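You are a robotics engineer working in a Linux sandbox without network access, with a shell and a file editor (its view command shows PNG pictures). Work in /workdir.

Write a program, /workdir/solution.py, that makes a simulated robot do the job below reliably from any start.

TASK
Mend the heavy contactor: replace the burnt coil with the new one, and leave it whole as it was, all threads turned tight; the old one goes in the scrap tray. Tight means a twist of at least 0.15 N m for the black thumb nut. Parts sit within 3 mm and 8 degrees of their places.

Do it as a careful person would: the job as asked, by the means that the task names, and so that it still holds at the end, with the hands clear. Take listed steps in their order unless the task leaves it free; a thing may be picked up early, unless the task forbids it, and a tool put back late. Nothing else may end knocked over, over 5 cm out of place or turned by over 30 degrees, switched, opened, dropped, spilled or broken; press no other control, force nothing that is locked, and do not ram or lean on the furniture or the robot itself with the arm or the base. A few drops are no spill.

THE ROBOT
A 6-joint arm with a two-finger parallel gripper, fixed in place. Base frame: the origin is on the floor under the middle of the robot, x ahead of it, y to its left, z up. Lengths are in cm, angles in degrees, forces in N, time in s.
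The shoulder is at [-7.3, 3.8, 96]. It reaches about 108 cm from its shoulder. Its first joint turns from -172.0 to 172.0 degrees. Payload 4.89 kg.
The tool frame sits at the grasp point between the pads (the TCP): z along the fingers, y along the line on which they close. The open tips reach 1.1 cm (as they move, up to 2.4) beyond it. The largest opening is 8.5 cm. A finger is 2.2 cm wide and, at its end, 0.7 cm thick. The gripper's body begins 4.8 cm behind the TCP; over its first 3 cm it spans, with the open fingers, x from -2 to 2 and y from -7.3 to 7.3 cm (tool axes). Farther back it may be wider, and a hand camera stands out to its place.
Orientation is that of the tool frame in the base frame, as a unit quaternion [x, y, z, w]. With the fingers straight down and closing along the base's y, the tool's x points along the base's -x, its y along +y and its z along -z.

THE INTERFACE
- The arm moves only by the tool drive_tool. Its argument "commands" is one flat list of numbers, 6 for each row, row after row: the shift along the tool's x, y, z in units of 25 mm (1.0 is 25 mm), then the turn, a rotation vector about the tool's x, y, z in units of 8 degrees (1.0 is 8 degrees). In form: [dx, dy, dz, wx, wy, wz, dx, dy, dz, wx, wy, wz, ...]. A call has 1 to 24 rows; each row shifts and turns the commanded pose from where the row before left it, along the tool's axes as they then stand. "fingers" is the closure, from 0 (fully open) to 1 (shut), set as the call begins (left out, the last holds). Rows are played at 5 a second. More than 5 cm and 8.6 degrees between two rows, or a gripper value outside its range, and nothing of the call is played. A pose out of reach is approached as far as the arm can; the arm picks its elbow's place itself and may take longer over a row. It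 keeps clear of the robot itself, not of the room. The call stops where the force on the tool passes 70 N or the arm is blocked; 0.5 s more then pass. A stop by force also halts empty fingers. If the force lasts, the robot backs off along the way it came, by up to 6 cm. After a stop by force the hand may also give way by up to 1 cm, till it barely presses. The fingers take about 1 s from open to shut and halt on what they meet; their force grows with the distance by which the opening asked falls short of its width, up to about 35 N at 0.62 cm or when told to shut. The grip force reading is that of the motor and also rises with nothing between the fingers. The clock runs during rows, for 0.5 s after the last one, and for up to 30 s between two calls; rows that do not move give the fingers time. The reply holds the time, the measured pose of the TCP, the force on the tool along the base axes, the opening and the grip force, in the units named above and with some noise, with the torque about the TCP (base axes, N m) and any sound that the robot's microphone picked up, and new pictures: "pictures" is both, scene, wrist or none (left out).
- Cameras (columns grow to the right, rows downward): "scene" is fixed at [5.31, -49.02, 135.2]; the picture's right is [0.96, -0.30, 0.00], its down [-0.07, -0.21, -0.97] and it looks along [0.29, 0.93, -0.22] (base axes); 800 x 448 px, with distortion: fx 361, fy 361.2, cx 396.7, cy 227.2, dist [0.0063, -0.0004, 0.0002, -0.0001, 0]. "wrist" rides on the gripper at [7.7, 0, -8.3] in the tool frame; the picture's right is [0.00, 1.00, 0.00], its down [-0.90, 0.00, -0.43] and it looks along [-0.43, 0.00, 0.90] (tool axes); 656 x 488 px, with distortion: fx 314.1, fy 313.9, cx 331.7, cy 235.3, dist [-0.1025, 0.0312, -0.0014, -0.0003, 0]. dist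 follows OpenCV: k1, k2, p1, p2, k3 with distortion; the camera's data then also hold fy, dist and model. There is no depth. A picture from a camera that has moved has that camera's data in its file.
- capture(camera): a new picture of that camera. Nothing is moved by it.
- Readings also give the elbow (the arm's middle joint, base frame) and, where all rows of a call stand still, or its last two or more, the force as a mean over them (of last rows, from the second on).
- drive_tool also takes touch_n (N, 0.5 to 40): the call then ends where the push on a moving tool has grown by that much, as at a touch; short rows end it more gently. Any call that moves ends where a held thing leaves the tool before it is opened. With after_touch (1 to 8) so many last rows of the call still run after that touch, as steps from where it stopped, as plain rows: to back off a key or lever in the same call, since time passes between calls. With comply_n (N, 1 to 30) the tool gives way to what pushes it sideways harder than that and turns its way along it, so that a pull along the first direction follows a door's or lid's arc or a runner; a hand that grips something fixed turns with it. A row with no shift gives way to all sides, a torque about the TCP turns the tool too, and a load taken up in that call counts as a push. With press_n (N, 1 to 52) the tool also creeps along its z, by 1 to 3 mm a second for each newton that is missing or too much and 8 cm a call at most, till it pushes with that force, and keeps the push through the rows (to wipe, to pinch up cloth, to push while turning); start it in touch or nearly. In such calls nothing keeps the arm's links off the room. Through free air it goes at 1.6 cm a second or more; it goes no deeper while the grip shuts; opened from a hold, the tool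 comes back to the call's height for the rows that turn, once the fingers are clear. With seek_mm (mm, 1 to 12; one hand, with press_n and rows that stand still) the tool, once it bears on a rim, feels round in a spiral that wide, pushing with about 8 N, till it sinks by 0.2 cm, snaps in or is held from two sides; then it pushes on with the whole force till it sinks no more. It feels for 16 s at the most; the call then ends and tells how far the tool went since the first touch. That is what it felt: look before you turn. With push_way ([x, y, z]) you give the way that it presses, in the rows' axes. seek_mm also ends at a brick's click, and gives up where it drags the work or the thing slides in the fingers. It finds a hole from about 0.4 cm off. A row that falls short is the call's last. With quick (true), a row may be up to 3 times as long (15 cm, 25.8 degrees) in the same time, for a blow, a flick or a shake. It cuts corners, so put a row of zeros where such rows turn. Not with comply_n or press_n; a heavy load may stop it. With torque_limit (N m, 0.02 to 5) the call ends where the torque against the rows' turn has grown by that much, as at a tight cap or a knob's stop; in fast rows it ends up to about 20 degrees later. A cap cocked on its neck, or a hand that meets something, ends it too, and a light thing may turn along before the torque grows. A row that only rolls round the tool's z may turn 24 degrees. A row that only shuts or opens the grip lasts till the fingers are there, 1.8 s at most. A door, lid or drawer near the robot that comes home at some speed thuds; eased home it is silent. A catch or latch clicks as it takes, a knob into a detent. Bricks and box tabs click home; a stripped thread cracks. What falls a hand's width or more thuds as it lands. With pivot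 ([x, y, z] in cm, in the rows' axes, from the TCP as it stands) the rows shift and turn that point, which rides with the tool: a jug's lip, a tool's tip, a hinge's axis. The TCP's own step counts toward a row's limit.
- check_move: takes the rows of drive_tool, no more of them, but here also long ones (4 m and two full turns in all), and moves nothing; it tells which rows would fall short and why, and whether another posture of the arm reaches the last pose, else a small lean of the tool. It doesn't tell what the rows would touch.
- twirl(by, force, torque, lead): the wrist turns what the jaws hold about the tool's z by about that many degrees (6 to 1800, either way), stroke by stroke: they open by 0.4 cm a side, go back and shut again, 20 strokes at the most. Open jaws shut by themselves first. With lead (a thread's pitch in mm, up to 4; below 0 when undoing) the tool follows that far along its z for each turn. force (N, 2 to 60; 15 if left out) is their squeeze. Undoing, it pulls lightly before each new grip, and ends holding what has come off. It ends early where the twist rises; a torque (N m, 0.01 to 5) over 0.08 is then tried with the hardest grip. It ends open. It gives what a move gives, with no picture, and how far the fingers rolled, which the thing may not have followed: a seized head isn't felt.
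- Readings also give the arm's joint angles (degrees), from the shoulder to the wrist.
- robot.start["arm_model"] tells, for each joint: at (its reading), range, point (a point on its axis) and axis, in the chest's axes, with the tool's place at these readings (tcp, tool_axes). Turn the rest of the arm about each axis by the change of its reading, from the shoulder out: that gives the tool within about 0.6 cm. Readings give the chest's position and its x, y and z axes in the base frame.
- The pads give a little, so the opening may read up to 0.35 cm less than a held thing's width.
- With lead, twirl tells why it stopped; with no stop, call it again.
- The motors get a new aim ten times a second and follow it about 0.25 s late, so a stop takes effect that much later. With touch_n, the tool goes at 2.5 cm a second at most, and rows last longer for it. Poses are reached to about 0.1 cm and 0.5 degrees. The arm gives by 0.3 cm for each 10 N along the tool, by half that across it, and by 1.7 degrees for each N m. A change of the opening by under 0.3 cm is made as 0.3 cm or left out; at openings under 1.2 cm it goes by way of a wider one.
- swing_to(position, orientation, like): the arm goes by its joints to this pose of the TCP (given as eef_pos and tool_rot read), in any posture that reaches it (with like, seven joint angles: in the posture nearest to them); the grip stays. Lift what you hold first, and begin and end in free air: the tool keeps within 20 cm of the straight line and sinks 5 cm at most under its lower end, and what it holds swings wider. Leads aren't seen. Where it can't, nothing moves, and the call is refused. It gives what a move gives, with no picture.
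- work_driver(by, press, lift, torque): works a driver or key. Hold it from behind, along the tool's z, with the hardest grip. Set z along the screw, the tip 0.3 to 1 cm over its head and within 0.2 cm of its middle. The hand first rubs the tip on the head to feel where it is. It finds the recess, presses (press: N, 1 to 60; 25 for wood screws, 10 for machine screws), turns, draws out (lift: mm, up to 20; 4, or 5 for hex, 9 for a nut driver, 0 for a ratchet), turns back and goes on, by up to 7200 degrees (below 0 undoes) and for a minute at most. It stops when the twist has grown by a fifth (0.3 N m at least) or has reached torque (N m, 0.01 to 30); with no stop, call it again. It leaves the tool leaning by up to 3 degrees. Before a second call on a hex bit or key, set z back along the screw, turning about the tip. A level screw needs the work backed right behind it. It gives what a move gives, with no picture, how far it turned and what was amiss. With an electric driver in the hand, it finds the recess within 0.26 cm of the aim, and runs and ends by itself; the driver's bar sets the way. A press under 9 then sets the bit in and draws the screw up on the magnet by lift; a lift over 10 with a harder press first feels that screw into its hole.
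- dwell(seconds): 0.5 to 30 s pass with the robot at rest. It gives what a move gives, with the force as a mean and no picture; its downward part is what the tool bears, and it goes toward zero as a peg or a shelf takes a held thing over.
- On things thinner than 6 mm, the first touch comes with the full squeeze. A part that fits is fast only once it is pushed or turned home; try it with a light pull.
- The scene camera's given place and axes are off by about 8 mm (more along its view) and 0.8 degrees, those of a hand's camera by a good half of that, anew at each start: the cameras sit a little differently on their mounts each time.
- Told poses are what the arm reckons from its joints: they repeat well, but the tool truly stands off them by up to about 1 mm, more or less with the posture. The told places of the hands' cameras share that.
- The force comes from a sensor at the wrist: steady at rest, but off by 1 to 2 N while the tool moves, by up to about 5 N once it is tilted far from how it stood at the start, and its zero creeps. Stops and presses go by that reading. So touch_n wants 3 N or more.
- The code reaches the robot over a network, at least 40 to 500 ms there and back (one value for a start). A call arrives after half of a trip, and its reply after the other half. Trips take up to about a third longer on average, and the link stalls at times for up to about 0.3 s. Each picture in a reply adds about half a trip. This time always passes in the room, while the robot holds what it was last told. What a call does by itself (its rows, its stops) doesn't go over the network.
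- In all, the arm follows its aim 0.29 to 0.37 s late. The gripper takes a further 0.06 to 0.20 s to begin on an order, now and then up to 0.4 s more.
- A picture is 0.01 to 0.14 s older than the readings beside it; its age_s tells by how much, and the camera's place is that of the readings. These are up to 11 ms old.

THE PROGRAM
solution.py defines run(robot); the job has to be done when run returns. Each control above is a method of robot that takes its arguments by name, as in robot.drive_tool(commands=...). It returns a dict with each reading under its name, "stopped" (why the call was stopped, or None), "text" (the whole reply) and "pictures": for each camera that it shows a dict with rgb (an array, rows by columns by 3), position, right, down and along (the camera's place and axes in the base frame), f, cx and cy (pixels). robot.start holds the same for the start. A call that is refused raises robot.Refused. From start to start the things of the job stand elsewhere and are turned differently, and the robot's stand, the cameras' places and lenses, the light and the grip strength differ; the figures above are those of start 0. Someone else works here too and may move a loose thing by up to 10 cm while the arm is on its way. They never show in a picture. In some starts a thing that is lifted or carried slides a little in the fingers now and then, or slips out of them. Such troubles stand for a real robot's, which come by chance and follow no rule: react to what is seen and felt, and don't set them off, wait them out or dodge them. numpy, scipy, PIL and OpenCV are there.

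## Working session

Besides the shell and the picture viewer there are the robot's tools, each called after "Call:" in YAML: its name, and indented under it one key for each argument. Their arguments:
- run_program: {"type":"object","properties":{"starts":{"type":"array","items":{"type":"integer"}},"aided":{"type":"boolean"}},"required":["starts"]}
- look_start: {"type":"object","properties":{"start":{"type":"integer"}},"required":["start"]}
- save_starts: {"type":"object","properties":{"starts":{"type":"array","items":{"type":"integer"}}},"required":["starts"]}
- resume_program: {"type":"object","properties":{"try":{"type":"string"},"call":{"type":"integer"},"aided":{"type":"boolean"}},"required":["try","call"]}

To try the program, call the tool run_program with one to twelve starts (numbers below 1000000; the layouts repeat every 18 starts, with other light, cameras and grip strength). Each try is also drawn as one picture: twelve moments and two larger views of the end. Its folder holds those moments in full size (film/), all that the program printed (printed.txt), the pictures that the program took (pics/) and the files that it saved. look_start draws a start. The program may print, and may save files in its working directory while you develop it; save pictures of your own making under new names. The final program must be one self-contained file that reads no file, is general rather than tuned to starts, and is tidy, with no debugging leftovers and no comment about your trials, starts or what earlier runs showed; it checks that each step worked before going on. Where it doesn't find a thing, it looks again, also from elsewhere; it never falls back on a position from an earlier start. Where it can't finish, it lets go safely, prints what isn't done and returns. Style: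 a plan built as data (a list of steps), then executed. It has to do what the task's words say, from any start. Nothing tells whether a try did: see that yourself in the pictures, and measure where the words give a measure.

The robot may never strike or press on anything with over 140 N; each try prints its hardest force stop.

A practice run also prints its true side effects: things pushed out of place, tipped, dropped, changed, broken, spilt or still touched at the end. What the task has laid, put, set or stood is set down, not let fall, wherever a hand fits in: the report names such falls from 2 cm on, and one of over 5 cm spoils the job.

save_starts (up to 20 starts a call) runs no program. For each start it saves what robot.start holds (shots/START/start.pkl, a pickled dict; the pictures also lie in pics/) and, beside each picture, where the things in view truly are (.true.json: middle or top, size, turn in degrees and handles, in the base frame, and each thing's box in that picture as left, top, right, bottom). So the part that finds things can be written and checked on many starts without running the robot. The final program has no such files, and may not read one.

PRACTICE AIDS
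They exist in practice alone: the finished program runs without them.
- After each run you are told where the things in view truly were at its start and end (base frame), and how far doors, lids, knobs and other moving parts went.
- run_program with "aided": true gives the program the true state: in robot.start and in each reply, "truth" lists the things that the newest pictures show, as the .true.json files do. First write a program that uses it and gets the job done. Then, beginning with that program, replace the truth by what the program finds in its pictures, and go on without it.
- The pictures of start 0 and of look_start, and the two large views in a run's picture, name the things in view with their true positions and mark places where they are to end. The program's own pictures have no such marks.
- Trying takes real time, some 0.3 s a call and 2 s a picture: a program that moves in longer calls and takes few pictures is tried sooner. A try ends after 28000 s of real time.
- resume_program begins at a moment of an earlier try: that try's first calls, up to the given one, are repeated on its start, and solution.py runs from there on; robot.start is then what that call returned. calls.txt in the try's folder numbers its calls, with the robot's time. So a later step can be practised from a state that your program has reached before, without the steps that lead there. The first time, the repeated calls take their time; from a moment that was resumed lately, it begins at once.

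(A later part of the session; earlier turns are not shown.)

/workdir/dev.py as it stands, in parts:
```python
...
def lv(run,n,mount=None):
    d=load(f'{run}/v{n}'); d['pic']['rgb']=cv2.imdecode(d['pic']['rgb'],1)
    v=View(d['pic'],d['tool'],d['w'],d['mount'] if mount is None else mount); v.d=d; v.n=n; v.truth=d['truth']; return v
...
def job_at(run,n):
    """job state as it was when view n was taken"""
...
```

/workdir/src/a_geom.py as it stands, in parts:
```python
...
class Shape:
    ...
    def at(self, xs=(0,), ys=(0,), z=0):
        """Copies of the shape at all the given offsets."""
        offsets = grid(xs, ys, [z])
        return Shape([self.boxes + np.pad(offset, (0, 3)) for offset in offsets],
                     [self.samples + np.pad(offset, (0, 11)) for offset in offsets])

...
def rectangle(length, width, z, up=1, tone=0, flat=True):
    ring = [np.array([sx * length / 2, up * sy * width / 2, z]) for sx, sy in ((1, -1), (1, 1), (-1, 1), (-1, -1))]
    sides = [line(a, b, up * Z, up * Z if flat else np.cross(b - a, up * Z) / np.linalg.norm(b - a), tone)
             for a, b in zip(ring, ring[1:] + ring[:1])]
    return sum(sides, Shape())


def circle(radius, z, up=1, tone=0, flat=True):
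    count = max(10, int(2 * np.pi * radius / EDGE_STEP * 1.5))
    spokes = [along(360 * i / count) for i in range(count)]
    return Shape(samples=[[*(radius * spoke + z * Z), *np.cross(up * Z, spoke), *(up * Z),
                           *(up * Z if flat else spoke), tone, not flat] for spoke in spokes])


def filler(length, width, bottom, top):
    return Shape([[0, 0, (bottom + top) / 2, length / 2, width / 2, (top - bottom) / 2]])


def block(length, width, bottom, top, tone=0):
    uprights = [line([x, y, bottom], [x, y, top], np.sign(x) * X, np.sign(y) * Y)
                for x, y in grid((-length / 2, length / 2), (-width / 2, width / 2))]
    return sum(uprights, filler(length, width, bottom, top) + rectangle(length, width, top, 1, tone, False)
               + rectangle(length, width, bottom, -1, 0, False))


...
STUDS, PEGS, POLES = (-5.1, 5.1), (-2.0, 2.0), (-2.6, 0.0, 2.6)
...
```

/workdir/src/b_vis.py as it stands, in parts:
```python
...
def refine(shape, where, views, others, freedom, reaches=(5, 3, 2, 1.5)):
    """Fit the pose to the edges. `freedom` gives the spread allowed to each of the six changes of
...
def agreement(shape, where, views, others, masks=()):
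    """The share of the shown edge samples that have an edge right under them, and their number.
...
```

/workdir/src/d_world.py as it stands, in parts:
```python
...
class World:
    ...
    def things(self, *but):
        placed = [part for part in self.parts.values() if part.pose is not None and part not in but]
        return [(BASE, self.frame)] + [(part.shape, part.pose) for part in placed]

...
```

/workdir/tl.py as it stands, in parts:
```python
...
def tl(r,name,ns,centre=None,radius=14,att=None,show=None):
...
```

```bash
cd /workdir && cat src/f_job.py
```

```text
# --------------------------------------------------------------------------------------------- job

NUT_TORQUE = 0.25       # N m
THREAD_PITCH = 1.0      # mm
LOOSE_AT_FIRST = ('scrap tray', 'new coil')
ATTEMPTS = 16           # at bringing one part to its goal

# Views of the contactor and the bench: the TCP's place in the contactor's frame and the way that the camera looks.
FAR_VIEWS = [((-10, -3, 26), 90), ((12, -3, 26), 90), ((12, 1, 26), -90), ((-10, 1, 26), -90)]
NEAR_VIEWS = [((0, 1, 19), -90), ((0, 0, 19), 0), ((0, -1, 19), 90), ((0, 0, 19), 180)]
OUTER_VIEWS = [[((u, -3, 26), 90), ((u, -1, 26), -90)] for u in (-30, 32)]
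SEAT_WIGGLE = [(0, 0), (0.09, 0), (-0.09, 0), (0, 0.09), (0, -0.09), (0.2, 0), (-0.2, 0), (0, 0.2), (0, -0.2)]


class Job:
    def __init__(self, robot):
        self.arm, self.world = Arm(robot), World()
        self.planner = Planner(self.world, self.arm)
        self.load = self.hold = self.grip_width = None      # the part in the hand, its pose there, its width
        self.fitted = []
        self.has_dropped = False

    # ---- looking

    def look(self, spot=None, opening=FULL_OPENING):
        """Take the empty hand to the spot, if one is given, and take a view."""
        arm = self.arm
        for _ in range(0 if spot is None else 2):
            path = self.planner.route(spot, max(opening, arm.opening))
            if arm.aim[2, 3] < self.world.level() + TRAVEL_HEIGHT - 3:
                arm.move(path[0], 3.0)
            path = arm.glide(arm.aim, path[0]) + path[1:] + arm.glide(path[-1], spot, 3.0)
            if arm.follow(path, look=True, fingers=closure(opening)):
                break
        else:
            if spot is not None:
                raise Unfinished('the arm cannot get to where it should')
        view = arm.view()
        self.world.review(view)
        return view

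    def look_over(self, entries):
        spots = [self.planner.within_reach(self.world.over(*entry)) for entry in entries]
        return [self.look(spot) for spot in spots if abs(self.arm.posture(spot).last) < 172]

    def inspect(self, part, guesses, attitudes):
        """Look closely at each guessed place until one proves to hold the part."""
        tried = []
        for guess, _ in guesses:
            centre = part.middle(guess)
            if len(tried) < 3 and all(np.linalg.norm(centre - other) > 2 for other in tried):
                tried.append(centre)
                views = [self.look(spot) for spot in self.planner.vantage(centre, TRAVEL_HEIGHT + 1.5)]
                for where, rating in self.world.locate(part, views, centre, 3, attitudes, [guess])[:1]:
                    if rating > FOUND:
                        turned = part.last_pose is not None and where[:3, 0] @ part.last_pose[:3, 0] < 0
                        part.placed(where @ pose(yaw=180 * turned))
                        return True
        return False

    def sweeps(self, part):
        """Views of the part's last place and then of all the bench, with the centre and radius of what they cover."""
        world = self.world
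        if part.last_pose is not None:
            centre = np.array([*part.last_pose[:2, 3], world.level() + 1])
            yield [self.look(spot) for spot in self.planner.vantage(centre, TRAVEL_HEIGHT + 9)], centre, 14
        for entries in [FAR_VIEWS, NEAR_VIEWS] + OUTER_VIEWS:
            yield self.look_over(entries), apply(world.frame, np.mean([place for place, _ in entries], axis=0)), 24

    def search(self, part):
        """Look for a part until it is found; tells whether it was."""
        part.placed(None)
        for views, centre, radius in self.sweeps(part):
            self.clear_doubts(larger_than=part.size.prod())
            if self.inspect(part, self.world.locate(part, views, centre, radius, part.attitudes), part.attitudes):
                return True
        return False

    def clear_doubts(self, larger_than=0):
        """Find the parts again that were missing from a view, unless something else hid them."""
        for part in self.world.parts.values():
            if part.size.prod() > larger_than and part.doubt is not None:
                if self.world.is_missing(part, part.doubt) and not self.search(part):
                    part.placed(part.last_pose)
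                part.doubt = None

    def catch_up(self, part):
        """Find the part if its place is unknown, and whatever else has been moved."""
        if (part.pose is None or self.world.is_missing(part, part.doubt)) and not self.search(part):
            raise Unfinished('the part is nowhere to be seen')
        self.clear_doubts()

    def touch(self, spot, reach):
        """Lower the finger tips from `reach` over the spot to as far under it; tells whether they met something."""
        self.look(backed(spot, reach), FEELER)
        return not self.arm.rise(-2 * reach, 0.2, touch_n=4)

    def feel_height(self, place, reach):
        """How far above this place, given in the contactor's frame, the finger tips meet something."""
        arm, world = self.arm, self.world
        spots = [world.over(np.add(place, tip_reach(FEELER) * Z), yaw) for yaw in (0, 180)]
        spot = min(spots, key=lambda spot: self.planner.strain(spot) - spot[:3, 0] @ arm.aim[:3, 0])
        self.touch(spot, reach)
        height = (arm.tool - spot)[2, 3]
        arm.rise(4)
        return height

    # ---- handling

    def is_holding(self):
        return self.arm.opening > self.grip_width - 0.7

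    def let_go(self):
        """Open the fingers a little and draw the hand back."""
        arm = self.arm
        self.load.fallen = not self.is_holding()
        self.has_dropped |= self.load.fallen
        arm.set_fingers(self.grip_width + 0.8)
        self.load.last_pose, self.load = arm.tool @ self.hold, None
        arm.move(backed(arm.aim, APPROACH), 2.0, look=True)

    def pick(self, part, grasp):
        """Take the part, looking at it on the way. Tells whether it is in the hand."""
        arm, world, planned = self.arm, self.world, part.pose
        view = self.look(backed(grasp.tool, APPROACH), grasp.opening)
        if not world.confirm(part, view, planned, 1.5):
            return False
        if np.abs(apply(part.pose, part.skin) - apply(planned, part.skin)).max() > 0.5:
            return False
        tool = part.pose @ np.linalg.inv(planned) @ grasp.tool
        near = backed(tool, APPROACH - 0.5)
        arrived = arm.follow(arm.glide(arm.aim, near, 0.5) + arm.glide(near, tool, 0.5), look=True, touch_n=6)
        arrived = arrived or (tool - arm.tool)[:3, 3] @ tool[:3, 2] < 0.2
        where, share = world.fit_level(part, part.pose, arm.view(), 0.3) if arrived else (None, 0)
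        if share < 0.2:
            part.placed(None)
            arm.move(backed(arm.aim, APPROACH), 2.0)
            return False
        part.placed(where if share > SEEN else part.pose)
        arm.set_fingers(grasp.width - 0.9)
        self.load, self.grip_width, self.hold = part, grasp.width, np.linalg.inv(grasp.tool) @ planned
        self.hold[[0, 2], 3] += (part.middle(np.linalg.inv(arm.tool) @ part.pose) - part.middle(self.hold))[[0, 2]]
        on_thread = part.shape is NUT and world.is_seated(part, part.pose)
        part.placed(None)
        if abs(arm.opening - grasp.width) > 0.4:
            self.grip_width = max(arm.opening, grasp.width)
            self.let_go()
            return False
        return self.unscrew() if on_thread else True

    def unscrew(self):
        arm = self.arm
        for _ in range(8):
            arm.twirl(by=-1800, force=20, lead=-THREAD_PITCH)
            if arm.opening < self.grip_width + 0.3:
                arm.set_fingers(self.grip_width - 0.9)
                if arm.rise(1.0, 0.4, touch_n=10) or not self.is_holding():
                    return True
        self.let_go()
        raise Unfinished('the nut does not come off')

    def carry(self, target):
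        """Bring the load to over the target. Tells whether it is still in the hand."""
        arm = self.arm
        path = self.planner.route(target @ np.linalg.inv(self.hold), self.grip_width, apply(self.hold, self.load.skin))
        return arm.follow(arm.glide(arm.aim, path[0], 2.2) + path[:1] + path) and self.is_holding()

    def feel_down(self, target, slack):
        """Lower the load till it touches; tells whether it is then within `slack` of the target's height."""
        arm = self.arm
        tool = target @ np.linalg.inv(self.hold)
        start = shifted(tool, (arm.aim[2, 3] - tool[2, 3]) * Z)
        near = shifted(tool, min(0.4, start[2, 3] - tool[2, 3]) * Z)
        path = arm.glide(arm.aim, start, 0.3) + arm.glide(start, near, 0.48) + arm.glide(near, shifted(tool, -Z), 0.2)
        arm.follow(path, touch_n=7)
        if self.is_holding() and arm.tool[2, 3] - tool[2, 3] > slack - 0.08:
            self.measure_slide()
        return self.is_holding() and (arm.tool @ self.hold)[2, 3] - target[2, 3] < slack

    def measure_slide(self):
        """See how far the load has slid down between the fingers."""
        view, shape, things = self.arm.view(), self.load.shape, self.world.things()
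        assumed = view.tool @ self.hold
        poses = nudged(assumed, grid([0], [0], np.arange(-1.8, 0.6, 0.05), [0], [0], [0]))
        start = Matcher(shape, [view], things).best(poses, 0.08)[0]
        fit = refine(shape, start, [view], things, [0.02, 0.02, 0.2, 0, 0, 0], (3, 2))
        if agreement(shape, fit, [view], things)[0] > 0.4:
            self.hold = np.linalg.inv(view.tool) @ shifted(assumed, (fit - assumed)[2, 3] * Z)

    def set_down(self, target, goal):
        """Set the load down at the target, without letting go. Tells whether it rests there."""
        if goal != 'seat':
            return self.feel_down(target, 1.0)
        for shift in SEAT_WIGGLE:
            if self.feel_down(shifted(target, self.world.frame[:3, :2] @ shift), 0.3):
                return True
            if not (self.is_holding() and self.arm.rise(0.5) and self.is_holding()):
                break
        return False

    def put_aside(self):
        """Get rid of the load safely, on a free spot of the bench."""
        part, planner, things = self.load, self.planner, self.world.things()
        lying = self.arm.aim @ self.hold
        lying = pose(yaw=-heading(lying[:, 0])) @ shifted(lying, -lying[:3, 3] * [1, 1, 0] - part.bottom(lying) * Z)
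        for _, spot in itertools.islice(planner.free_spots(part, things, part.size[:2]), 3 * self.is_holding()):
            targets = [spot @ pose(yaw=turn) @ lying for turn in (0, 180, 90, 270)[:4 if part.round else 2]]
            costs = [planner.leaving(part, target @ np.linalg.inv(self.hold), self.grip_width) for target in targets]
            target = targets[np.argmin(costs)]
            if (self.carry(target) and self.set_down(target, 'bench')) or not self.is_holding():
                break
        self.let_go()

    def slide_clear(self, part):
        """Slide a part away from its neighbours, with the finger tips on its top."""
        arm = self.arm
        start, end = self.planner.choose_slide(part)
        if self.touch(start, 1.5):
            arm.move(shifted(arm.aim, (end - start)[:3, 3]), 0.4, press_n=6)
            arm.aim = arm.tool
        arm.rise(4)
        part.placed(None)

    def shift(self, part, goal):
        """One try at moving a part to its goal, or a step toward it."""
        grasp = self.planner.choose_grasp(part, goal)
        if grasp is None:
            self.slide_clear(part)
        elif not self.pick(part, grasp):
            self.planner.failed.append(grasp.tool)
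        elif self.carry(grasp.target) and self.set_down(grasp.target, grasp.goal):
            self.let_go()
            offset = (part.last_pose - grasp.target)[:3, 3] * [1, 1, 0]
            self.world.confirm(part, self.arm.view(), shifted(grasp.target, offset), 0.6)
            stack = apply(self.world.frame, 5 * Z)
            self.look(None if grasp.goal == goal else self.planner.vantage(stack, TRAVEL_HEIGHT + 5)[0])
        else:
            self.put_aside()

    def bring(self, part, goal):
        """Get a part to its goal, whatever happens to it on the way, and see that it is there.
        A part that has merely fallen into place is set down anew."""
        world = self.world
        for attempt in range(ATTEMPTS + 1):
            self.catch_up(part)
            below = self.fitted[:self.fitted.index(part)] if goal == 'seat' else []
            loose = [other for other in below if not world.has_arrived(other, 'seat')]
            if loose:
                self.bring(part, 'bench')
                self.bring(loose[0], 'seat')
            elif world.has_arrived(part, goal) and (goal == 'bench' or not part.fallen):
                return
            elif attempt < ATTEMPTS:
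                self.shift(part, goal)
        raise Unfinished('the part would not get to its place')

    def fetch_tray_back(self):
        """Pull the tray home by its wall if a falling part has pushed it away."""
        arm, world, tray, opening = self.arm, self.world, self.world.tray, 1.8
        self.catch_up(tray)
        homes = [tray.first_pose @ pose(yaw=turn) for turn in tray.turns]
        home = min(homes, key=lambda home: angle_between(home, tray.pose))
        if self.has_dropped and (np.linalg.norm((home - tray.pose)[:3, 3]) > 3 or angle_between(home, tray.pose) > 20):
            walls = [pose(yaw=90 * i) @ pose((width / 2 - 0.15) * Y) for i, width in enumerate(tray.size[[1, 0, 1, 0]])]
            grips = [wall @ pointing_down((1.2 + tip_reach(0)) * Z, turn) for wall in walls for turn in (0, 180)]
            pulls = [(0, tray.pose @ grip, home @ grip) for grip in grips]
            start, end = self.planner.easiest(pulls, opening, world.things(tray))
            self.look(backed(start, APPROACH), opening)
            if arm.move(start, 0.5, touch_n=6):
                arm.set_fingers(0)
                arm.follow(arm.glide(arm.aim, end, 0.4, 3.0), touch_n=10)
                arm.set_fingers(opening)
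            arm.rise(APPROACH)
            tray.placed(home)
            self.search(tray)

    def screw_down(self, nut):
        """Run a nut down its stud and pull it tight. Tells whether it is tight on its seat."""
        arm = self.arm
        place = np.add(nut.seat, (NUT_START + 0.15 + tip_reach(nut.size[0])) * Z)
        tool = max((self.world.over(place, yaw) for yaw in (0, 180)), key=lambda tool: tool[:3, 0] @ arm.aim[:3, 0])
        self.look(backed(tool, 4), nut.size[0] + 1.2)
        tight = False
        for _ in range(7 if arm.move(tool, 0.5, touch_n=6) else 0):
            arm.twirl(by=1800, force=20, lead=THREAD_PITCH, torque=NUT_TORQUE)
            tight = 'torque asked' in (arm.reply['stopped'] or '')
            if tight:
                break
        arm.set_fingers(nut.size[0] + 1.6)
        arm.rise(4)
        return tight and abs(self.feel_height(np.add(nut.seat, nut.size[2] * Z), 2.0)) < 0.25

    # ---- the steps of the plan

    def find(self, _):
        """Sweep the camera round the robot until it shows the contactor."""
        arm, world = self.arm, self.world
        bearing, height = heading(arm.aim[:3, 3] - arm.shoulder), max(arm.aim[2, 3], arm.shoulder[2] + 16)
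        arm.rise(height - arm.aim[2, 3], fingers=0.0)
        angles = sorted(span(84, 28), key=lambda angle: abs(angle - 0.65 * bearing))
        for radius, angle in itertools.product((58, 68, 48), angles):
            path = [arm.aim]
            for way in np.linspace(heading(arm.aim[:3, 3] - arm.shoulder), angle, 4)[1:]:
                path += arm.glide(path[-1], pointing_down([*arm.shoulder[:2], height] + radius * along(way), way, 8))
            arm.follow(path[1:], look=True)
            found = find_contactor(arm.view())
            if found is not None:
                world.frame = found if found[:3, 1] @ (found[:3, 3] - arm.shoulder) > 0 else found @ pose(yaw=180)
                return
        raise Unfinished('the contactor is nowhere to be seen')

    def anchor(self, frame):
        """Take this as the pose of the contactor, with all its parts in place."""
        world = self.world
        world.frame, world.bench = frame, BenchMap(frame)
        for name, part in world.parts.items():
            if name not in LOOSE_AT_FIRST:
                part.placed(world.seat(part))

    def measure(self, _):
        """Fix the contactor's pose and the camera's mount, map the bench, and find the tray and the new coil."""
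        arm, world = self.arm, self.world
        self.anchor(world.frame)
        views = self.look_over(FAR_VIEWS + NEAR_VIEWS)
        self.anchor(calibrate(world.frame, views))
        if agreement(WHOLE, world.frame, views, [])[0] < 0.65:
            raise Unfinished('the contactor does not look as it should')
        cover = world.parts['arc cover']
        error = self.feel_height(np.add(cover.seat, cover.size[2] * Z), 3.5)
        if abs(error) > 3:
            raise Unfinished('the cover is not where it was seen')
        arm.mount[:3] += error * views[0].told[2, :3]
        self.anchor(refine(WHOLE, shifted(world.frame, error * Z), views, [], [1, 1, 0, 0, 0, 2] + [0.5] * 6, (2, 1.5)))
        for name in LOOSE_AT_FIRST:
            world.bench.learn(views, world.things())
            part = world.parts[name]
            guesses = world.locate(part, views[:4], world.frame[:3, 3], 34, UPRIGHT)
            if not (self.inspect(part, guesses, UPRIGHT) or self.search(part)):
                raise Unfinished(f'the {name} is nowhere to be seen')
        world.bench.learn(views, world.things())
        world.survey = views[:4], world.things()
        for part in world.parts.values():
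            part.first_pose = part.pose

    def take_out(self, name):
        self.bring(self.world.parts[name], 'bench')

    def scrap(self, name):
        self.bring(self.world.parts[name], 'tray')

    def fit(self, name):
        self.fitted.append(self.world.parts[name])
        self.bring(self.world.parts[name], 'seat')

    def tighten(self, name):
        nut = self.world.parts[name]
        for _ in range(3):
            if self.screw_down(nut):
                nut.placed(self.world.seat(nut))
                return
            nut.placed(None)
            self.bring(nut, 'bench')
            self.bring(nut, 'seat')
        raise Unfinished('the nut did not come tight on its seat')

    def check(self, _):
        """See that the burnt coil is still in the tray and the contactor whole; this leaves the hand clear."""
        world = self.world
        self.look_over(FAR_VIEWS[:2])
        self.fetch_tray_back()
        self.bring(world.parts['burnt coil'], 'tray')
        if agreement(WHOLE, world.frame, self.look_over(FAR_VIEWS[1::-1]), [])[0] < 0.6:
            raise Unfinished('the contactor does not look whole')


PLAN = [
    ('find', 'contactor'),
    ('measure', 'contactor'),
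    ('take_out', 'left nut'),
    ('take_out', 'right nut'),
    ('take_out', 'arc cover'),
    ('take_out', 'terminal head'),
    ('take_out', 'magnet carrier'),
    ('take_out', 'left spring'),
    ('take_out', 'right spring'),
    ('scrap', 'burnt coil'),
    ('fit', 'new coil'),
    ('fit', 'right spring'),
    ('fit', 'left spring'),
    ('fit', 'magnet carrier'),
    ('fit', 'terminal head'),
    ('fit', 'arc cover'),
    ('fit', 'right nut'),
    ('tighten', 'right nut'),
    ('fit', 'left nut'),
    ('tighten', 'left nut'),
    ('check', 'contactor'),
]


def run(robot):
    job = Job(robot)
    for index, (action, subject) in enumerate(PLAN):
        try:
            getattr(job, action)(subject)
        except (Unfinished, robot.Refused) as trouble:
            print(f'Stopped at "{action} {subject}": {trouble}.')
            print('Not done:', '; '.join(' '.join(step) for step in PLAN[index:]))
            if job.load:
                job.put_aside()
            job.arm.rise(5)
            return
    print('The coil is replaced and the contactor is whole and tight again.')
```

```bash
cd /workdir && cat src/z_dbg.py dev.py ed.py brief.sh show.py; cat t34.py t35.py tl.py
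```

```text
# ======== dev hooks ========
import pickle as _pk, time as _time, traceback as _tb, sys as _sys, os as _os, json as _json
_LOG=None; _JOB=[None]; _NV=[0]; _CFG={}
def _log(*a):
    print(f"{_JOB[0].arm.reply.get('time',0):7.1f}" if _JOB[0] else '',*a,file=_LOG,flush=True)
def _fmt(x):
    j=_JOB[0]; w=j.world
    if isinstance(x,Part): return [n for n,p in w.parts.items() if p is x][0]
    if isinstance(x,Grasp): return f'Grasp({_fmt(x.tool)} w{x.width} o{x.opening:.1f} -> {_fmt(x.target)} {x.goal})'
    if isinstance(x,View): return f'v{x.n}'
    if isinstance(x,np.ndarray) and x.shape==(4,4):
        T=x if w.frame is None else np.linalg.inv(w.frame)@x
        return '<%.2f %.2f %.2f y%.0f t%.0f>'%(*T[:3,3],heading(T[:,0]),tilt(T))
    if isinstance(x,np.ndarray): return str(x.round(1)) if x.size<8 else f'arr{x.shape}'
    if isinstance(x,list) and x and x[0]==(0,0) if isinstance(x,list) and x and isinstance(x[0],tuple) and isinstance(x[0][0],int) else False: return ''
    if isinstance(x,(list,tuple)): return '['+' '.join(_fmt(y) for y in x[:4 if x and isinstance(x[0],View) else 2])+']'
    if isinstance(x,(float,np.floating)): return f'{x:.2f}'
    return str(x)
def _trace(cls,name,pre=False,args=99):
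    f=getattr(cls,name)
    def g(self,*a,**k):
        if pre: _log('>>',name,*map(_fmt,a[:args]))
        t=_time.process_time(); r=f(self,*a,**k); t=_time.process_time()-t
        if not pre or r is not None: _log('  ',name,*map(_fmt,a[:args]),'=',_fmt(r),f'({t:.1f}s)' if t>0.9 else '')
        return r
    setattr(cls,name,g)
_trace(Job,'inspect',args=1); _trace(Job,'pick',args=1); _trace(World,'locate',args=2); _trace(World,'fit_level',args=3); _trace(Planner,'choose_grasp'); _trace(Planner,'choose_slide')
for _n in ('carry','set_down','unscrew','screw_down','feel_height'): _trace(Job,_n)
for _n in ('search','put_aside','fetch_tray_back','find','measure','take_out','scrap','fit','tighten','check'): _trace(Job,_n,True)
_feel=Job.feel_down
def _fd(self,target,*a):
    h=self.hold.copy(); r=_feel(self,target,*a)
    _log('     feel_down',r,'short %.2f'%((self.arm.tool@h)[2,3]-target[2,3]),'slide %.2f'%(self.hold-h)[2,3],'xy',((self.arm.tool@h)-target)[:2,3].round(2),'F',self.arm.reply['wrist_force'],'w',self.arm.opening)
    return r
Job.feel_down=_fd
def _state(j):
    w=j.world
    return dict(frame=w.frame,mount=j.arm.mount.copy(),poses={n:(p.pose,p.last_pose) for n,p in w.parts.items()},fitted=[_fmt(p) for p in j.fitted],aim=j.arm.aim)
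_view=Arm.view
def _v(self):
    v=_view(self); j=_JOB[0]
    if getattr(self,'_seen',None) is v.lens: v.n=_NV[0]-1; return v
    self._seen=v.lens; v.n=_NV[0]; _NV[0]+=1
    pic=dict(v.lens); pic['rgb']=cv2.imencode('.png',np.asarray(pic['rgb']))[1]
    _pk.dump(dict(_state(j),pic=pic,tool=v.tool,w=self.opening,truth=self.reply.get('truth'),load=_fmt(j.load) if j.load else None,hold=j.hold,time=self.reply['time'],call=self.calls),open(f'v{v.n}.pkl','wb'))
    return v
Arm.view=_v
_note=Arm.note
def _n2(self,reply):
    _note(self,reply); self.calls=getattr(self,'calls',_CFG.get('call',0)-1)+1
    if not _JOB[0]: return
    if reply['stopped'] and "row's line" not in reply['stopped']: _log('   ! call',self.calls,reply['stopped'].split(';')[0][:100],_fmt(self.tool),'w',self.opening)
    if 'strokes' in reply: _log('     twirl',reply['fingers rolled'],reply['strokes'],_fmt(self.tool),'w',self.opening)
    if 'heard' in reply: _log('   ! heard',reply['heard'])
Arm.note=_n2
_shift=Job.shift
def _sh(self,part,goal):
    _log('   shift',_fmt(part),_fmt(part.pose),goal,'call',self.arm.calls); _pk.dump(_state(self),open(f'state{self.arm.calls}.pkl','wb'))
    if not _os.path.exists('bench.pkl'): _pk.dump((self.world.bench.to_rim,self.world.bench.backdrop,self.world.bench.wood),open('bench.pkl','wb'))
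    return _shift(self,part,goal)
Job.shift=_sh
_follow=Arm.follow
_RNG=np.random.default_rng(); _DROPS={}
def _fo(self,path,look=False,**k):
    j=_JOB[0]; p=_CFG.get('drop',0)
    if j and j.load and p and len(path)>3 and j.is_holding():
        name=_fmt(j.load); low=[i for i,t in enumerate(path) if j.load.bottom(t@j.hold)-j.world.level()>_CFG.get('above',1.5)]
        if low and name in _CFG.get('parts',[name]) and _DROPS.get(name,0)<_CFG.get('each',2) and _RNG.random()<p*(0.3 if 'touch_n' in k else 1):
            i=int(_RNG.choice(low)); _DROPS[name]=_DROPS.get(name,0)+1
            if i and not _follow(self,path[:i],**k): return False
            _follow(self,path[i:i+2],fingers=closure(j.grip_width+1.0))
            _log('   ! TEST DROP',name,_fmt(self.tool@j.hold)); self.opening=0.0
            return False
    return _follow(self,path,look,**k)
Arm.follow=_fo
def _survey(j,run):
    w=j.world; V=[]; n=0
    while True:
        d=_pk.load(open(f'/workdir/runs/{run}/v{n}.pkl','rb')); n+=1
        if d['frame'] is not None and len(V)<4: d['pic']['rgb']=cv2.imdecode(d['pic']['rgb'],1); V.append(View(d['pic'],d['tool'],d['w'],j.arm.mount))
        if d['poses']['new coil'][0] is not None: break
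    for k,(p,l) in d['poses'].items(): w.parts[k].first_pose=p
    w.survey=V,[(BASE,w.frame)]+[(p.shape,p.first_pose) for p in w.parts.values()]
_init=Job.__init__
def _ji(self,robot):
    _init(self,robot); _JOB[0]=self
    if 'resume' in _CFG:
        d=_pk.load(open(f"/workdir/runs/{_CFG['resume']}/state{_CFG['call']}.pkl",'rb')); w=self.world
        w.frame=d['frame']; w.bench=BenchMap(w.frame); w.bench.to_rim,w.bench.backdrop,w.bench.wood=_pk.load(open(f"/workdir/runs/{_CFG['resume']}/bench.pkl",'rb'))
        self.arm.mount[:]=d['mount']; self.arm.aim=d['aim']; _survey(self,_CFG['resume'])
        for n,(p,l) in d['poses'].items(): w.parts[n].pose,w.parts[n].last_pose=p,l
        if 'plan' in _CFG: PLAN[:]=[tuple(s) for s in _CFG['plan']]
        else: del PLAN[:PLAN.index(tuple(_CFG['step']))]
        self.fitted=[w.parts[n] for n in d['fitted'] if ('fit',n) not in PLAN]
Job.__init__=_ji
if _os.path.exists('/workdir/extra.py'): exec(open('/workdir/extra.py').read())
_run=run
def run(robot):
    global _LOG
    _LOG=open('log.txt','w'); _JOB[0]=None; _NV[0]=0
    if _os.path.exists('/workdir/cfg.json'): _CFG.update(_json.load(open('/workdir/cfg.json')))
    if 'arm_model' not in robot.start: robot.start['arm_model']=_pk.load(open('/workdir/shots/0/start.pkl','rb'))['arm_model']
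    try: _run(robot)
    except Exception: print(_tb.format_exc()[-900:]); _log(_tb.format_exc())
    j=_JOB[0]; _log('END frame',j.world.frame[:3,3].round(2),round(heading(j.world.frame[:,0]),2),'mount',j.arm.mount.round(2))
import glob,pickle,sys,json,time
src=''.join(open(f).read() for f in sorted(glob.glob('/workdir/src/[a-y]_*.py')))
exec(compile(src,'core','exec'))
def load(f): return pickle.load(open(f'/workdir/runs/{f}.pkl','rb'))
def mkview(f,mount):
    d=load(f); T=pose(d['p']); T[:3,:3]=d['R']; v=View(d['pic'],T,d['w'],mount); v.truth=d.get('truth'); return v
def overlay(view,items,others=(),sc=3,half=None,centre=None,reach=2,gamma=0.7):
    im=np.asarray(view.lens['rgb'])[:,:,::-1]
    allp=np.vstack([view.project(apply(T,s.skin(9))) for s,T in items])
    c=(allp.max(0)+allp.min(0))/2 if centre is None else np.array(centre)
    half=np.ptp(allp,axis=0)/2+10 if half is None else np.array(half)
    o=c-half
    im=cv2.warpAffine(im,np.array([[sc,0,-sc*o[0]],[0,sc,-sc*o[1]]],float),tuple(int(x) for x in 2*half*sc),flags=cv2.INTER_CUBIC)
    im=(255*(im/255.)**gamma).astype(np.uint8).copy()
    for s,T in items:
        oth=[(a,b) for a,b in list(items)+list(others) if b is not T]
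        idx,edge,inw,w=view.find_edges(s,T,oth,reach)
        p=view.project(apply(T,s.place[idx])); g=((p-edge)*inw).sum(1)
        for q,gg,ww in zip(p,g,w):
            col=(255,0,0) if ww<0.1 else (0,220,0) if abs(gg)<0.7 else (0,0,255)
            cv2.circle(im,tuple(int(round(x*16)) for x in (q-o)*sc),20,col,-1,cv2.LINE_AA,4)
    return im
def tile(ims,cols,name='v.png'):
    h=max(i.shape[0] for i in ims); w=max(i.shape[1] for i in ims)
    ims=[np.pad(i,((0,h-i.shape[0]),(0,w-i.shape[1]),(0,0))) for i in ims]
    while len(ims)%cols: ims.append(np.zeros_like(ims[0]))
    cv2.imwrite('/workdir/'+name,np.vstack([np.hstack(ims[i:i+cols]) for i in range(0,len(ims),cols)]))
def lv(run,n,mount=None):
    d=load(f'{run}/v{n}'); d['pic']['rgb']=cv2.imdecode(d['pic']['rgb'],1)
    v=View(d['pic'],d['tool'],d['w'],d['mount'] if mount is None else mount); v.d=d; v.n=n; v.truth=d['truth']; return v
class FakeRobot:
    Refused=RuntimeError
    def __init__(s,i=0): s.start=pickle.load(open(f'/workdir/shots/{i}/start.pkl','rb'))
def job_at(run,n):
    """job state as it was when view n was taken"""
    import os
    j=Job(FakeRobot()); w=j.world; v=lv(run,n); w.frame=v.d['frame']; j.arm.mount=v.mount; j.arm.aim=j.arm.tool=v.tool; j.arm.opening=v.d['w']
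    for k,(p,l) in v.d['poses'].items(): w.parts[k].pose,w.parts[k].last_pose=p,l
    w.bench=BenchMap(w.frame); f=f'/workdir/runs/{run}/bench.pkl'
    if not os.path.exists(f):
        V=[]
        for k in range(20):
            u=lv(run,k,v.mount)
            if u.d['frame'] is not None and len(V)<8: V.append(u)
        w.bench.learn(V,job_things(run)); pickle.dump((w.bench.to_rim,w.bench.backdrop,w.bench.wood),open(f,'wb'))
    w.bench.to_rim,w.bench.backdrop,w.bench.wood=pickle.load(open(f,'rb'))
    try: _survey(j,run)
    except Exception as e: print('no survey',e)
    return j
def job_things(run):
    P=make_parts(); d=load(f'{run}/v16'); return [(BASE,d['frame'])]+[(P[k].shape,p) for k,(p,l) in d['poses'].items() if p is not None]
def fmt(T,F=None):
    T=T if F is None else np.linalg.inv(F)@T
    return '<%.2f %.2f %.2f y%.1f t%.1f>'%(*T[:3,3],heading(T[:,0]),tilt(T))

_z=open('/workdir/src/z_dbg.py').read(); _pk=pickle; exec(_z[_z.index('def _survey'):_z.index('_init=Job')])
def job_state(run,call):
    j=job_at(run,16); w=j.world; d=load(f'{run}/state{call}'); j.arm.aim=j.arm.tool=d['aim']
    for k,(p,l) in d['poses'].items(): w.parts[k].pose,w.parts[k].last_pose=p,l
    return j
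def sub(f,a,b,n=1):
    s=open(f).read(); assert s.count(a)==n,(f,a,s.count(a)); open(f,'w').write(s.replace(a,b))
G,V,A,W,P,J,D=['src/'+x+'.py' for x in ('a_geom','b_vis','c_arm','d_world','e_plan','f_job','z_dbg')]
#!/bin/bash
# brief.sh run...: only the unusual lines
for r in "$@"; do echo "=== $r"; grep -E '>> (search|put_aside)|! |= False|feel_down False|Traceback|Error|locate|inspect' runs/$r/log.txt | grep -vE 'come off its thread|torque asked' | awk '$1>130' | cut -c1-${W:-170}; done
from dev import *
r=sys.argv[1]; ns=[int(x) for x in sys.argv[2:]]
ims=[]
for n in ns:
    v=lv(r,n); im=np.asarray(v.lens['rgb'])[:,:,::-1]; im=(255*(im/255.)**0.8).astype(np.uint8).copy()
    cv2.putText(im,str(n),(5,20),0,0.7,(0,255,255),2); ims.append(im)
tile(ims,min(3,len(ims)) if len(ims)!=4 else 2)
from tl import *
from t27 import sim
S=[]
tl('018_start409','magnet carrier',(45,46));tl('018_start409','magnet carrier',(47,48),(2.7,7.8,0),3,show=S);tl('015_start301','magnet carrier',(56,57),(19.5,13.5,0),3,show=S)
tl('015_start301','magnet carrier',(77,78),(17.5,14.5,0),3);tl('012_start200','magnet carrier',(28,29),(0,0,6),3)
tile(S,4)
for r,c,n in (('018_start401',276,'new coil'),('018_start403',225,'left spring')):
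    j=job_state(r,c); o=[]; print(r,sim(j,j.world.parts[n],'seat',out=o),o)
from tl import *
C=[]
for r,ns,c in (('018_start409',(47,48),(2.7,7.8,0)),('015_start301',(56,57),(19.5,13.5,0)),('015_start301',(77,78),(17.5,14.5,0)),('012_start200',(28,29),(0,0,6))):
    T=tl(r,'magnet carrier',ns,c,3)[0][0]; j=job_at(r,ns[-1]); C.append((T,[lv(r,n,j.arm.mount) for n in ns],j.world.things(j.world.parts['magnet carrier'])))
def mk(a,b,w,u,z0,z1,z2,L,Wd,tone=-1):
    return (block(a,w,z0,z1)+block(b,w,z0,z1).at((-u,u))+block(L,Wd,z1,z2,tone)+(filler(1.22,3.6,2.55,2.8)+rectangle(1.22,3.6,2.8,tone=1)+circle(0.35,2.92).at(ys=(-1.3,1.3))).at(POLES))
def sc(x,tone=-1):
    s=mk(*x,tone); return [agreement(s,refine(s,T,V,O,[.3]*3+[5]*3,(2,1.5)),V,O)[0] for T,V,O in C]
x=np.array([1.5,.8,1.9,3.53,0,1.5,2.55,7.95,3.96]); best=sum(sc(x)); print(np.round(sc(x),2),np.round(sc(x,0),2))
for it in range(2):
  for i in range(9):
    for d in (.06,-.06):
        while True:
            y=x.copy(); y[i]+=d; s=sum(sc(y))
            if s>best+.004: x,best=y,s
            else: break
print(x.round(2),np.round(sc(x),2),np.round(sc(x,0),2))
from dev import *
def tl(r,name,ns,centre=None,radius=14,att=None,show=None):
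    j=job_at(r,ns[-1]); w=j.world; p=w.parts[name]; p.placed(None); V=[lv(r,n,j.arm.mount) for n in ns]
    for v in V: w.review(v)
    print('doubts',[k for k,q in w.parts.items() if q.doubt is not None],end=' ')
    c=p.last_pose[:3,3] if centre is None else apply(w.frame,centre)
    t=time.time(); res=w.locate(p,V,c,radius,att or p.attitudes)
    print(r,name,ns,'%.1fs'%(time.time()-t),' '.join(fmt(T,w.frame)+'%.2f'%s for T,s in res[:3]),flush=True)
    if show is not None and res: show+= [overlay(v,[(p.shape,res[0][0])],w.things(p),sc=2,half=(100,100)) for v in V[:2]]
    return res
if __name__=='__main__':
    tl('011_start103','left spring',(50,51)); tl('011_start103','left spring',(52,53),(-7.5,3,0),3)
    tl('011_start103','right nut',(71,72)); tl('011_start103','right nut',(73,74),(-11.5,3.6,0),3)
    tl('011_start103','right nut',(77,78)); tl('011_start103','right nut',(85,86,87,88),(0,0,0),24)
    tl('011_start107','magnet carrier',(48,49)); tl('011_start107','magnet carrier',(50,51),(-11,-10,0),3)
    tl('011_start101','new coil',(46,47)); tl('011_start105','new coil',(38,39))
    tl('011_start100','left nut',(14,15));tl('011_start100','left nut',(16,17),(-5,0,0),3)
    tl('010_start9','left spring',(30,31));tl('010_start9','left spring',(32,33),(-2,0,0),3)
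    tl('011_start105','arc cover',(58,59))
    for r in ('011_start105','011_start104'):
        tl(r,'scrap tray',(1,2,3,4),(0,0,0),34,UPRIGHT)
```

```bash
cd /workdir && cp -r src old/src_v4a && cat > t36.py <<'EOF'
from tl import *
C=[]
for r,ns,c in (('018_start409',(47,48),(2.7,7.8,0)),('015_start301',(56,57),(19.5,13.5,0)),('015_start301',(77,78),(17.5,14.5,0)),('012_start200',(28,29),(0,0,6))):
    T=tl(r,'magnet carrier',ns,c,3)[0][0]; j=job_at(r,ns[-1]); C.append((T,[lv(r,n,j.arm.mount) for n in ns],j.world.things(j.world.parts['magnet carrier'])))
def mk(a,b,w,u,z0,z1,z2,L,Wd,tone=-1):
    return (block(a,w,z0,z1)+block(b,w,z0,z1).at((-u,u))+block(L,Wd,z1,z2,tone)+(filler(1.22,3.6,2.55,2.8)+rectangle(1.22,3.6,2.8,tone=1)+circle(0.35,2.92).at(ys=(-1.3,1.3))).at(POLES))
def sc(x,tone=-1):
    s=mk(*x,tone); return np.round([agreement(s,refine(s,T,V,O,[.3]*3+[5]*3,(2,1.5)),V,O)[0] for T,V,O in C],2)
for x in ([1.5,.8,1.9,3.53,0,1.5,2.55,7.95,3.96],[1.56,.8,1.96,3.53,0,1.5,2.55,7.95,3.96],[1.56,.8,1.96,3.53,0.06,1.5,2.55,7.95,3.96],[1.56,.8,1.96,3.53,0.12,1.5,2.55,7.95,3.96]):
    print(x,sc(x),sc(x,0))
EOF
python3 t36.py; ls runs | tail -50
```

```text
doubts [] 018_start409 magnet carrier (47, 48) 4.1s <2.73 7.84 3.25 y16.3 t161.6>0.67 <2.73 7.84 3.25 y-163.7 t161.7>0.67
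doubts [] 015_start301 magnet carrier (56, 57) 3.2s <19.49 13.50 1.98 y175.8 t90.0>0.72 <19.49 13.51 2.03 y175.8 t89.5>0.67 <19.94 16.47 1.98 y175.8 t90.0>0.50
doubts [] 015_start301 magnet carrier (77, 78) 3.8s <17.60 14.62 0.00 y161.3 t0.0>0.97 <17.60 14.62 0.00 y161.3 t0.0>0.97 <17.60 14.62 0.00 y161.3 t0.0>0.97
doubts ['burnt coil', 'left spring', 'right spring'] 012_start200 magnet carrier (28, 29) 4.0s <0.04 -0.02 5.40 y-0.3 t0.0>0.81 <0.04 -0.03 5.40 y-0.3 t0.0>0.81 <0.02 -0.06 5.46 y-0.3 t0.6>0.74
[1.5, 0.8, 1.9, 3.53, 0, 1.5, 2.55, 7.95, 3.96] [0.66 0.67 0.9  0.64] [0.75 0.8  0.92 0.72]
[1.56, 0.8, 1.96, 3.53, 0, 1.5, 2.55, 7.95, 3.96] [0.69 0.67 0.9  0.64] [0.78 0.8  0.92 0.72]
[1.56, 0.8, 1.96, 3.53, 0.06, 1.5, 2.55, 7.95, 3.96] [0.69 0.75 0.91 0.64] [0.78 0.88 0.93 0.72]
[1.56, 0.8, 1.96, 3.53, 0.12, 1.5, 2.55, 7.95, 3.96] [0.69 0.77 0.91 0.64] [0.78 0.84 0.93 0.72]
010_start9
011_start100
011_start101
011_start102
011_start103
011_start104
011_start105
011_start106
011_start107
011_start108
011_start109
011_start110
011_start111
012_start200
012_start201
012_start202
012_start203
013_start204
013_start205
013_start206
013_start207
013_start208
013_start209
013_start210
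013_start211
014_start205
015_start300
015_start301
015_start302
015_start303
015_start304
015_start305
015_start306
015_start307
015_start308
015_start309
015_start310
015_start311
016_start305
017_start300
018_start400
018_start401
018_start402
018_start403
018_start404
018_start405
018_start406
018_start407
018_start408
018_start409
```

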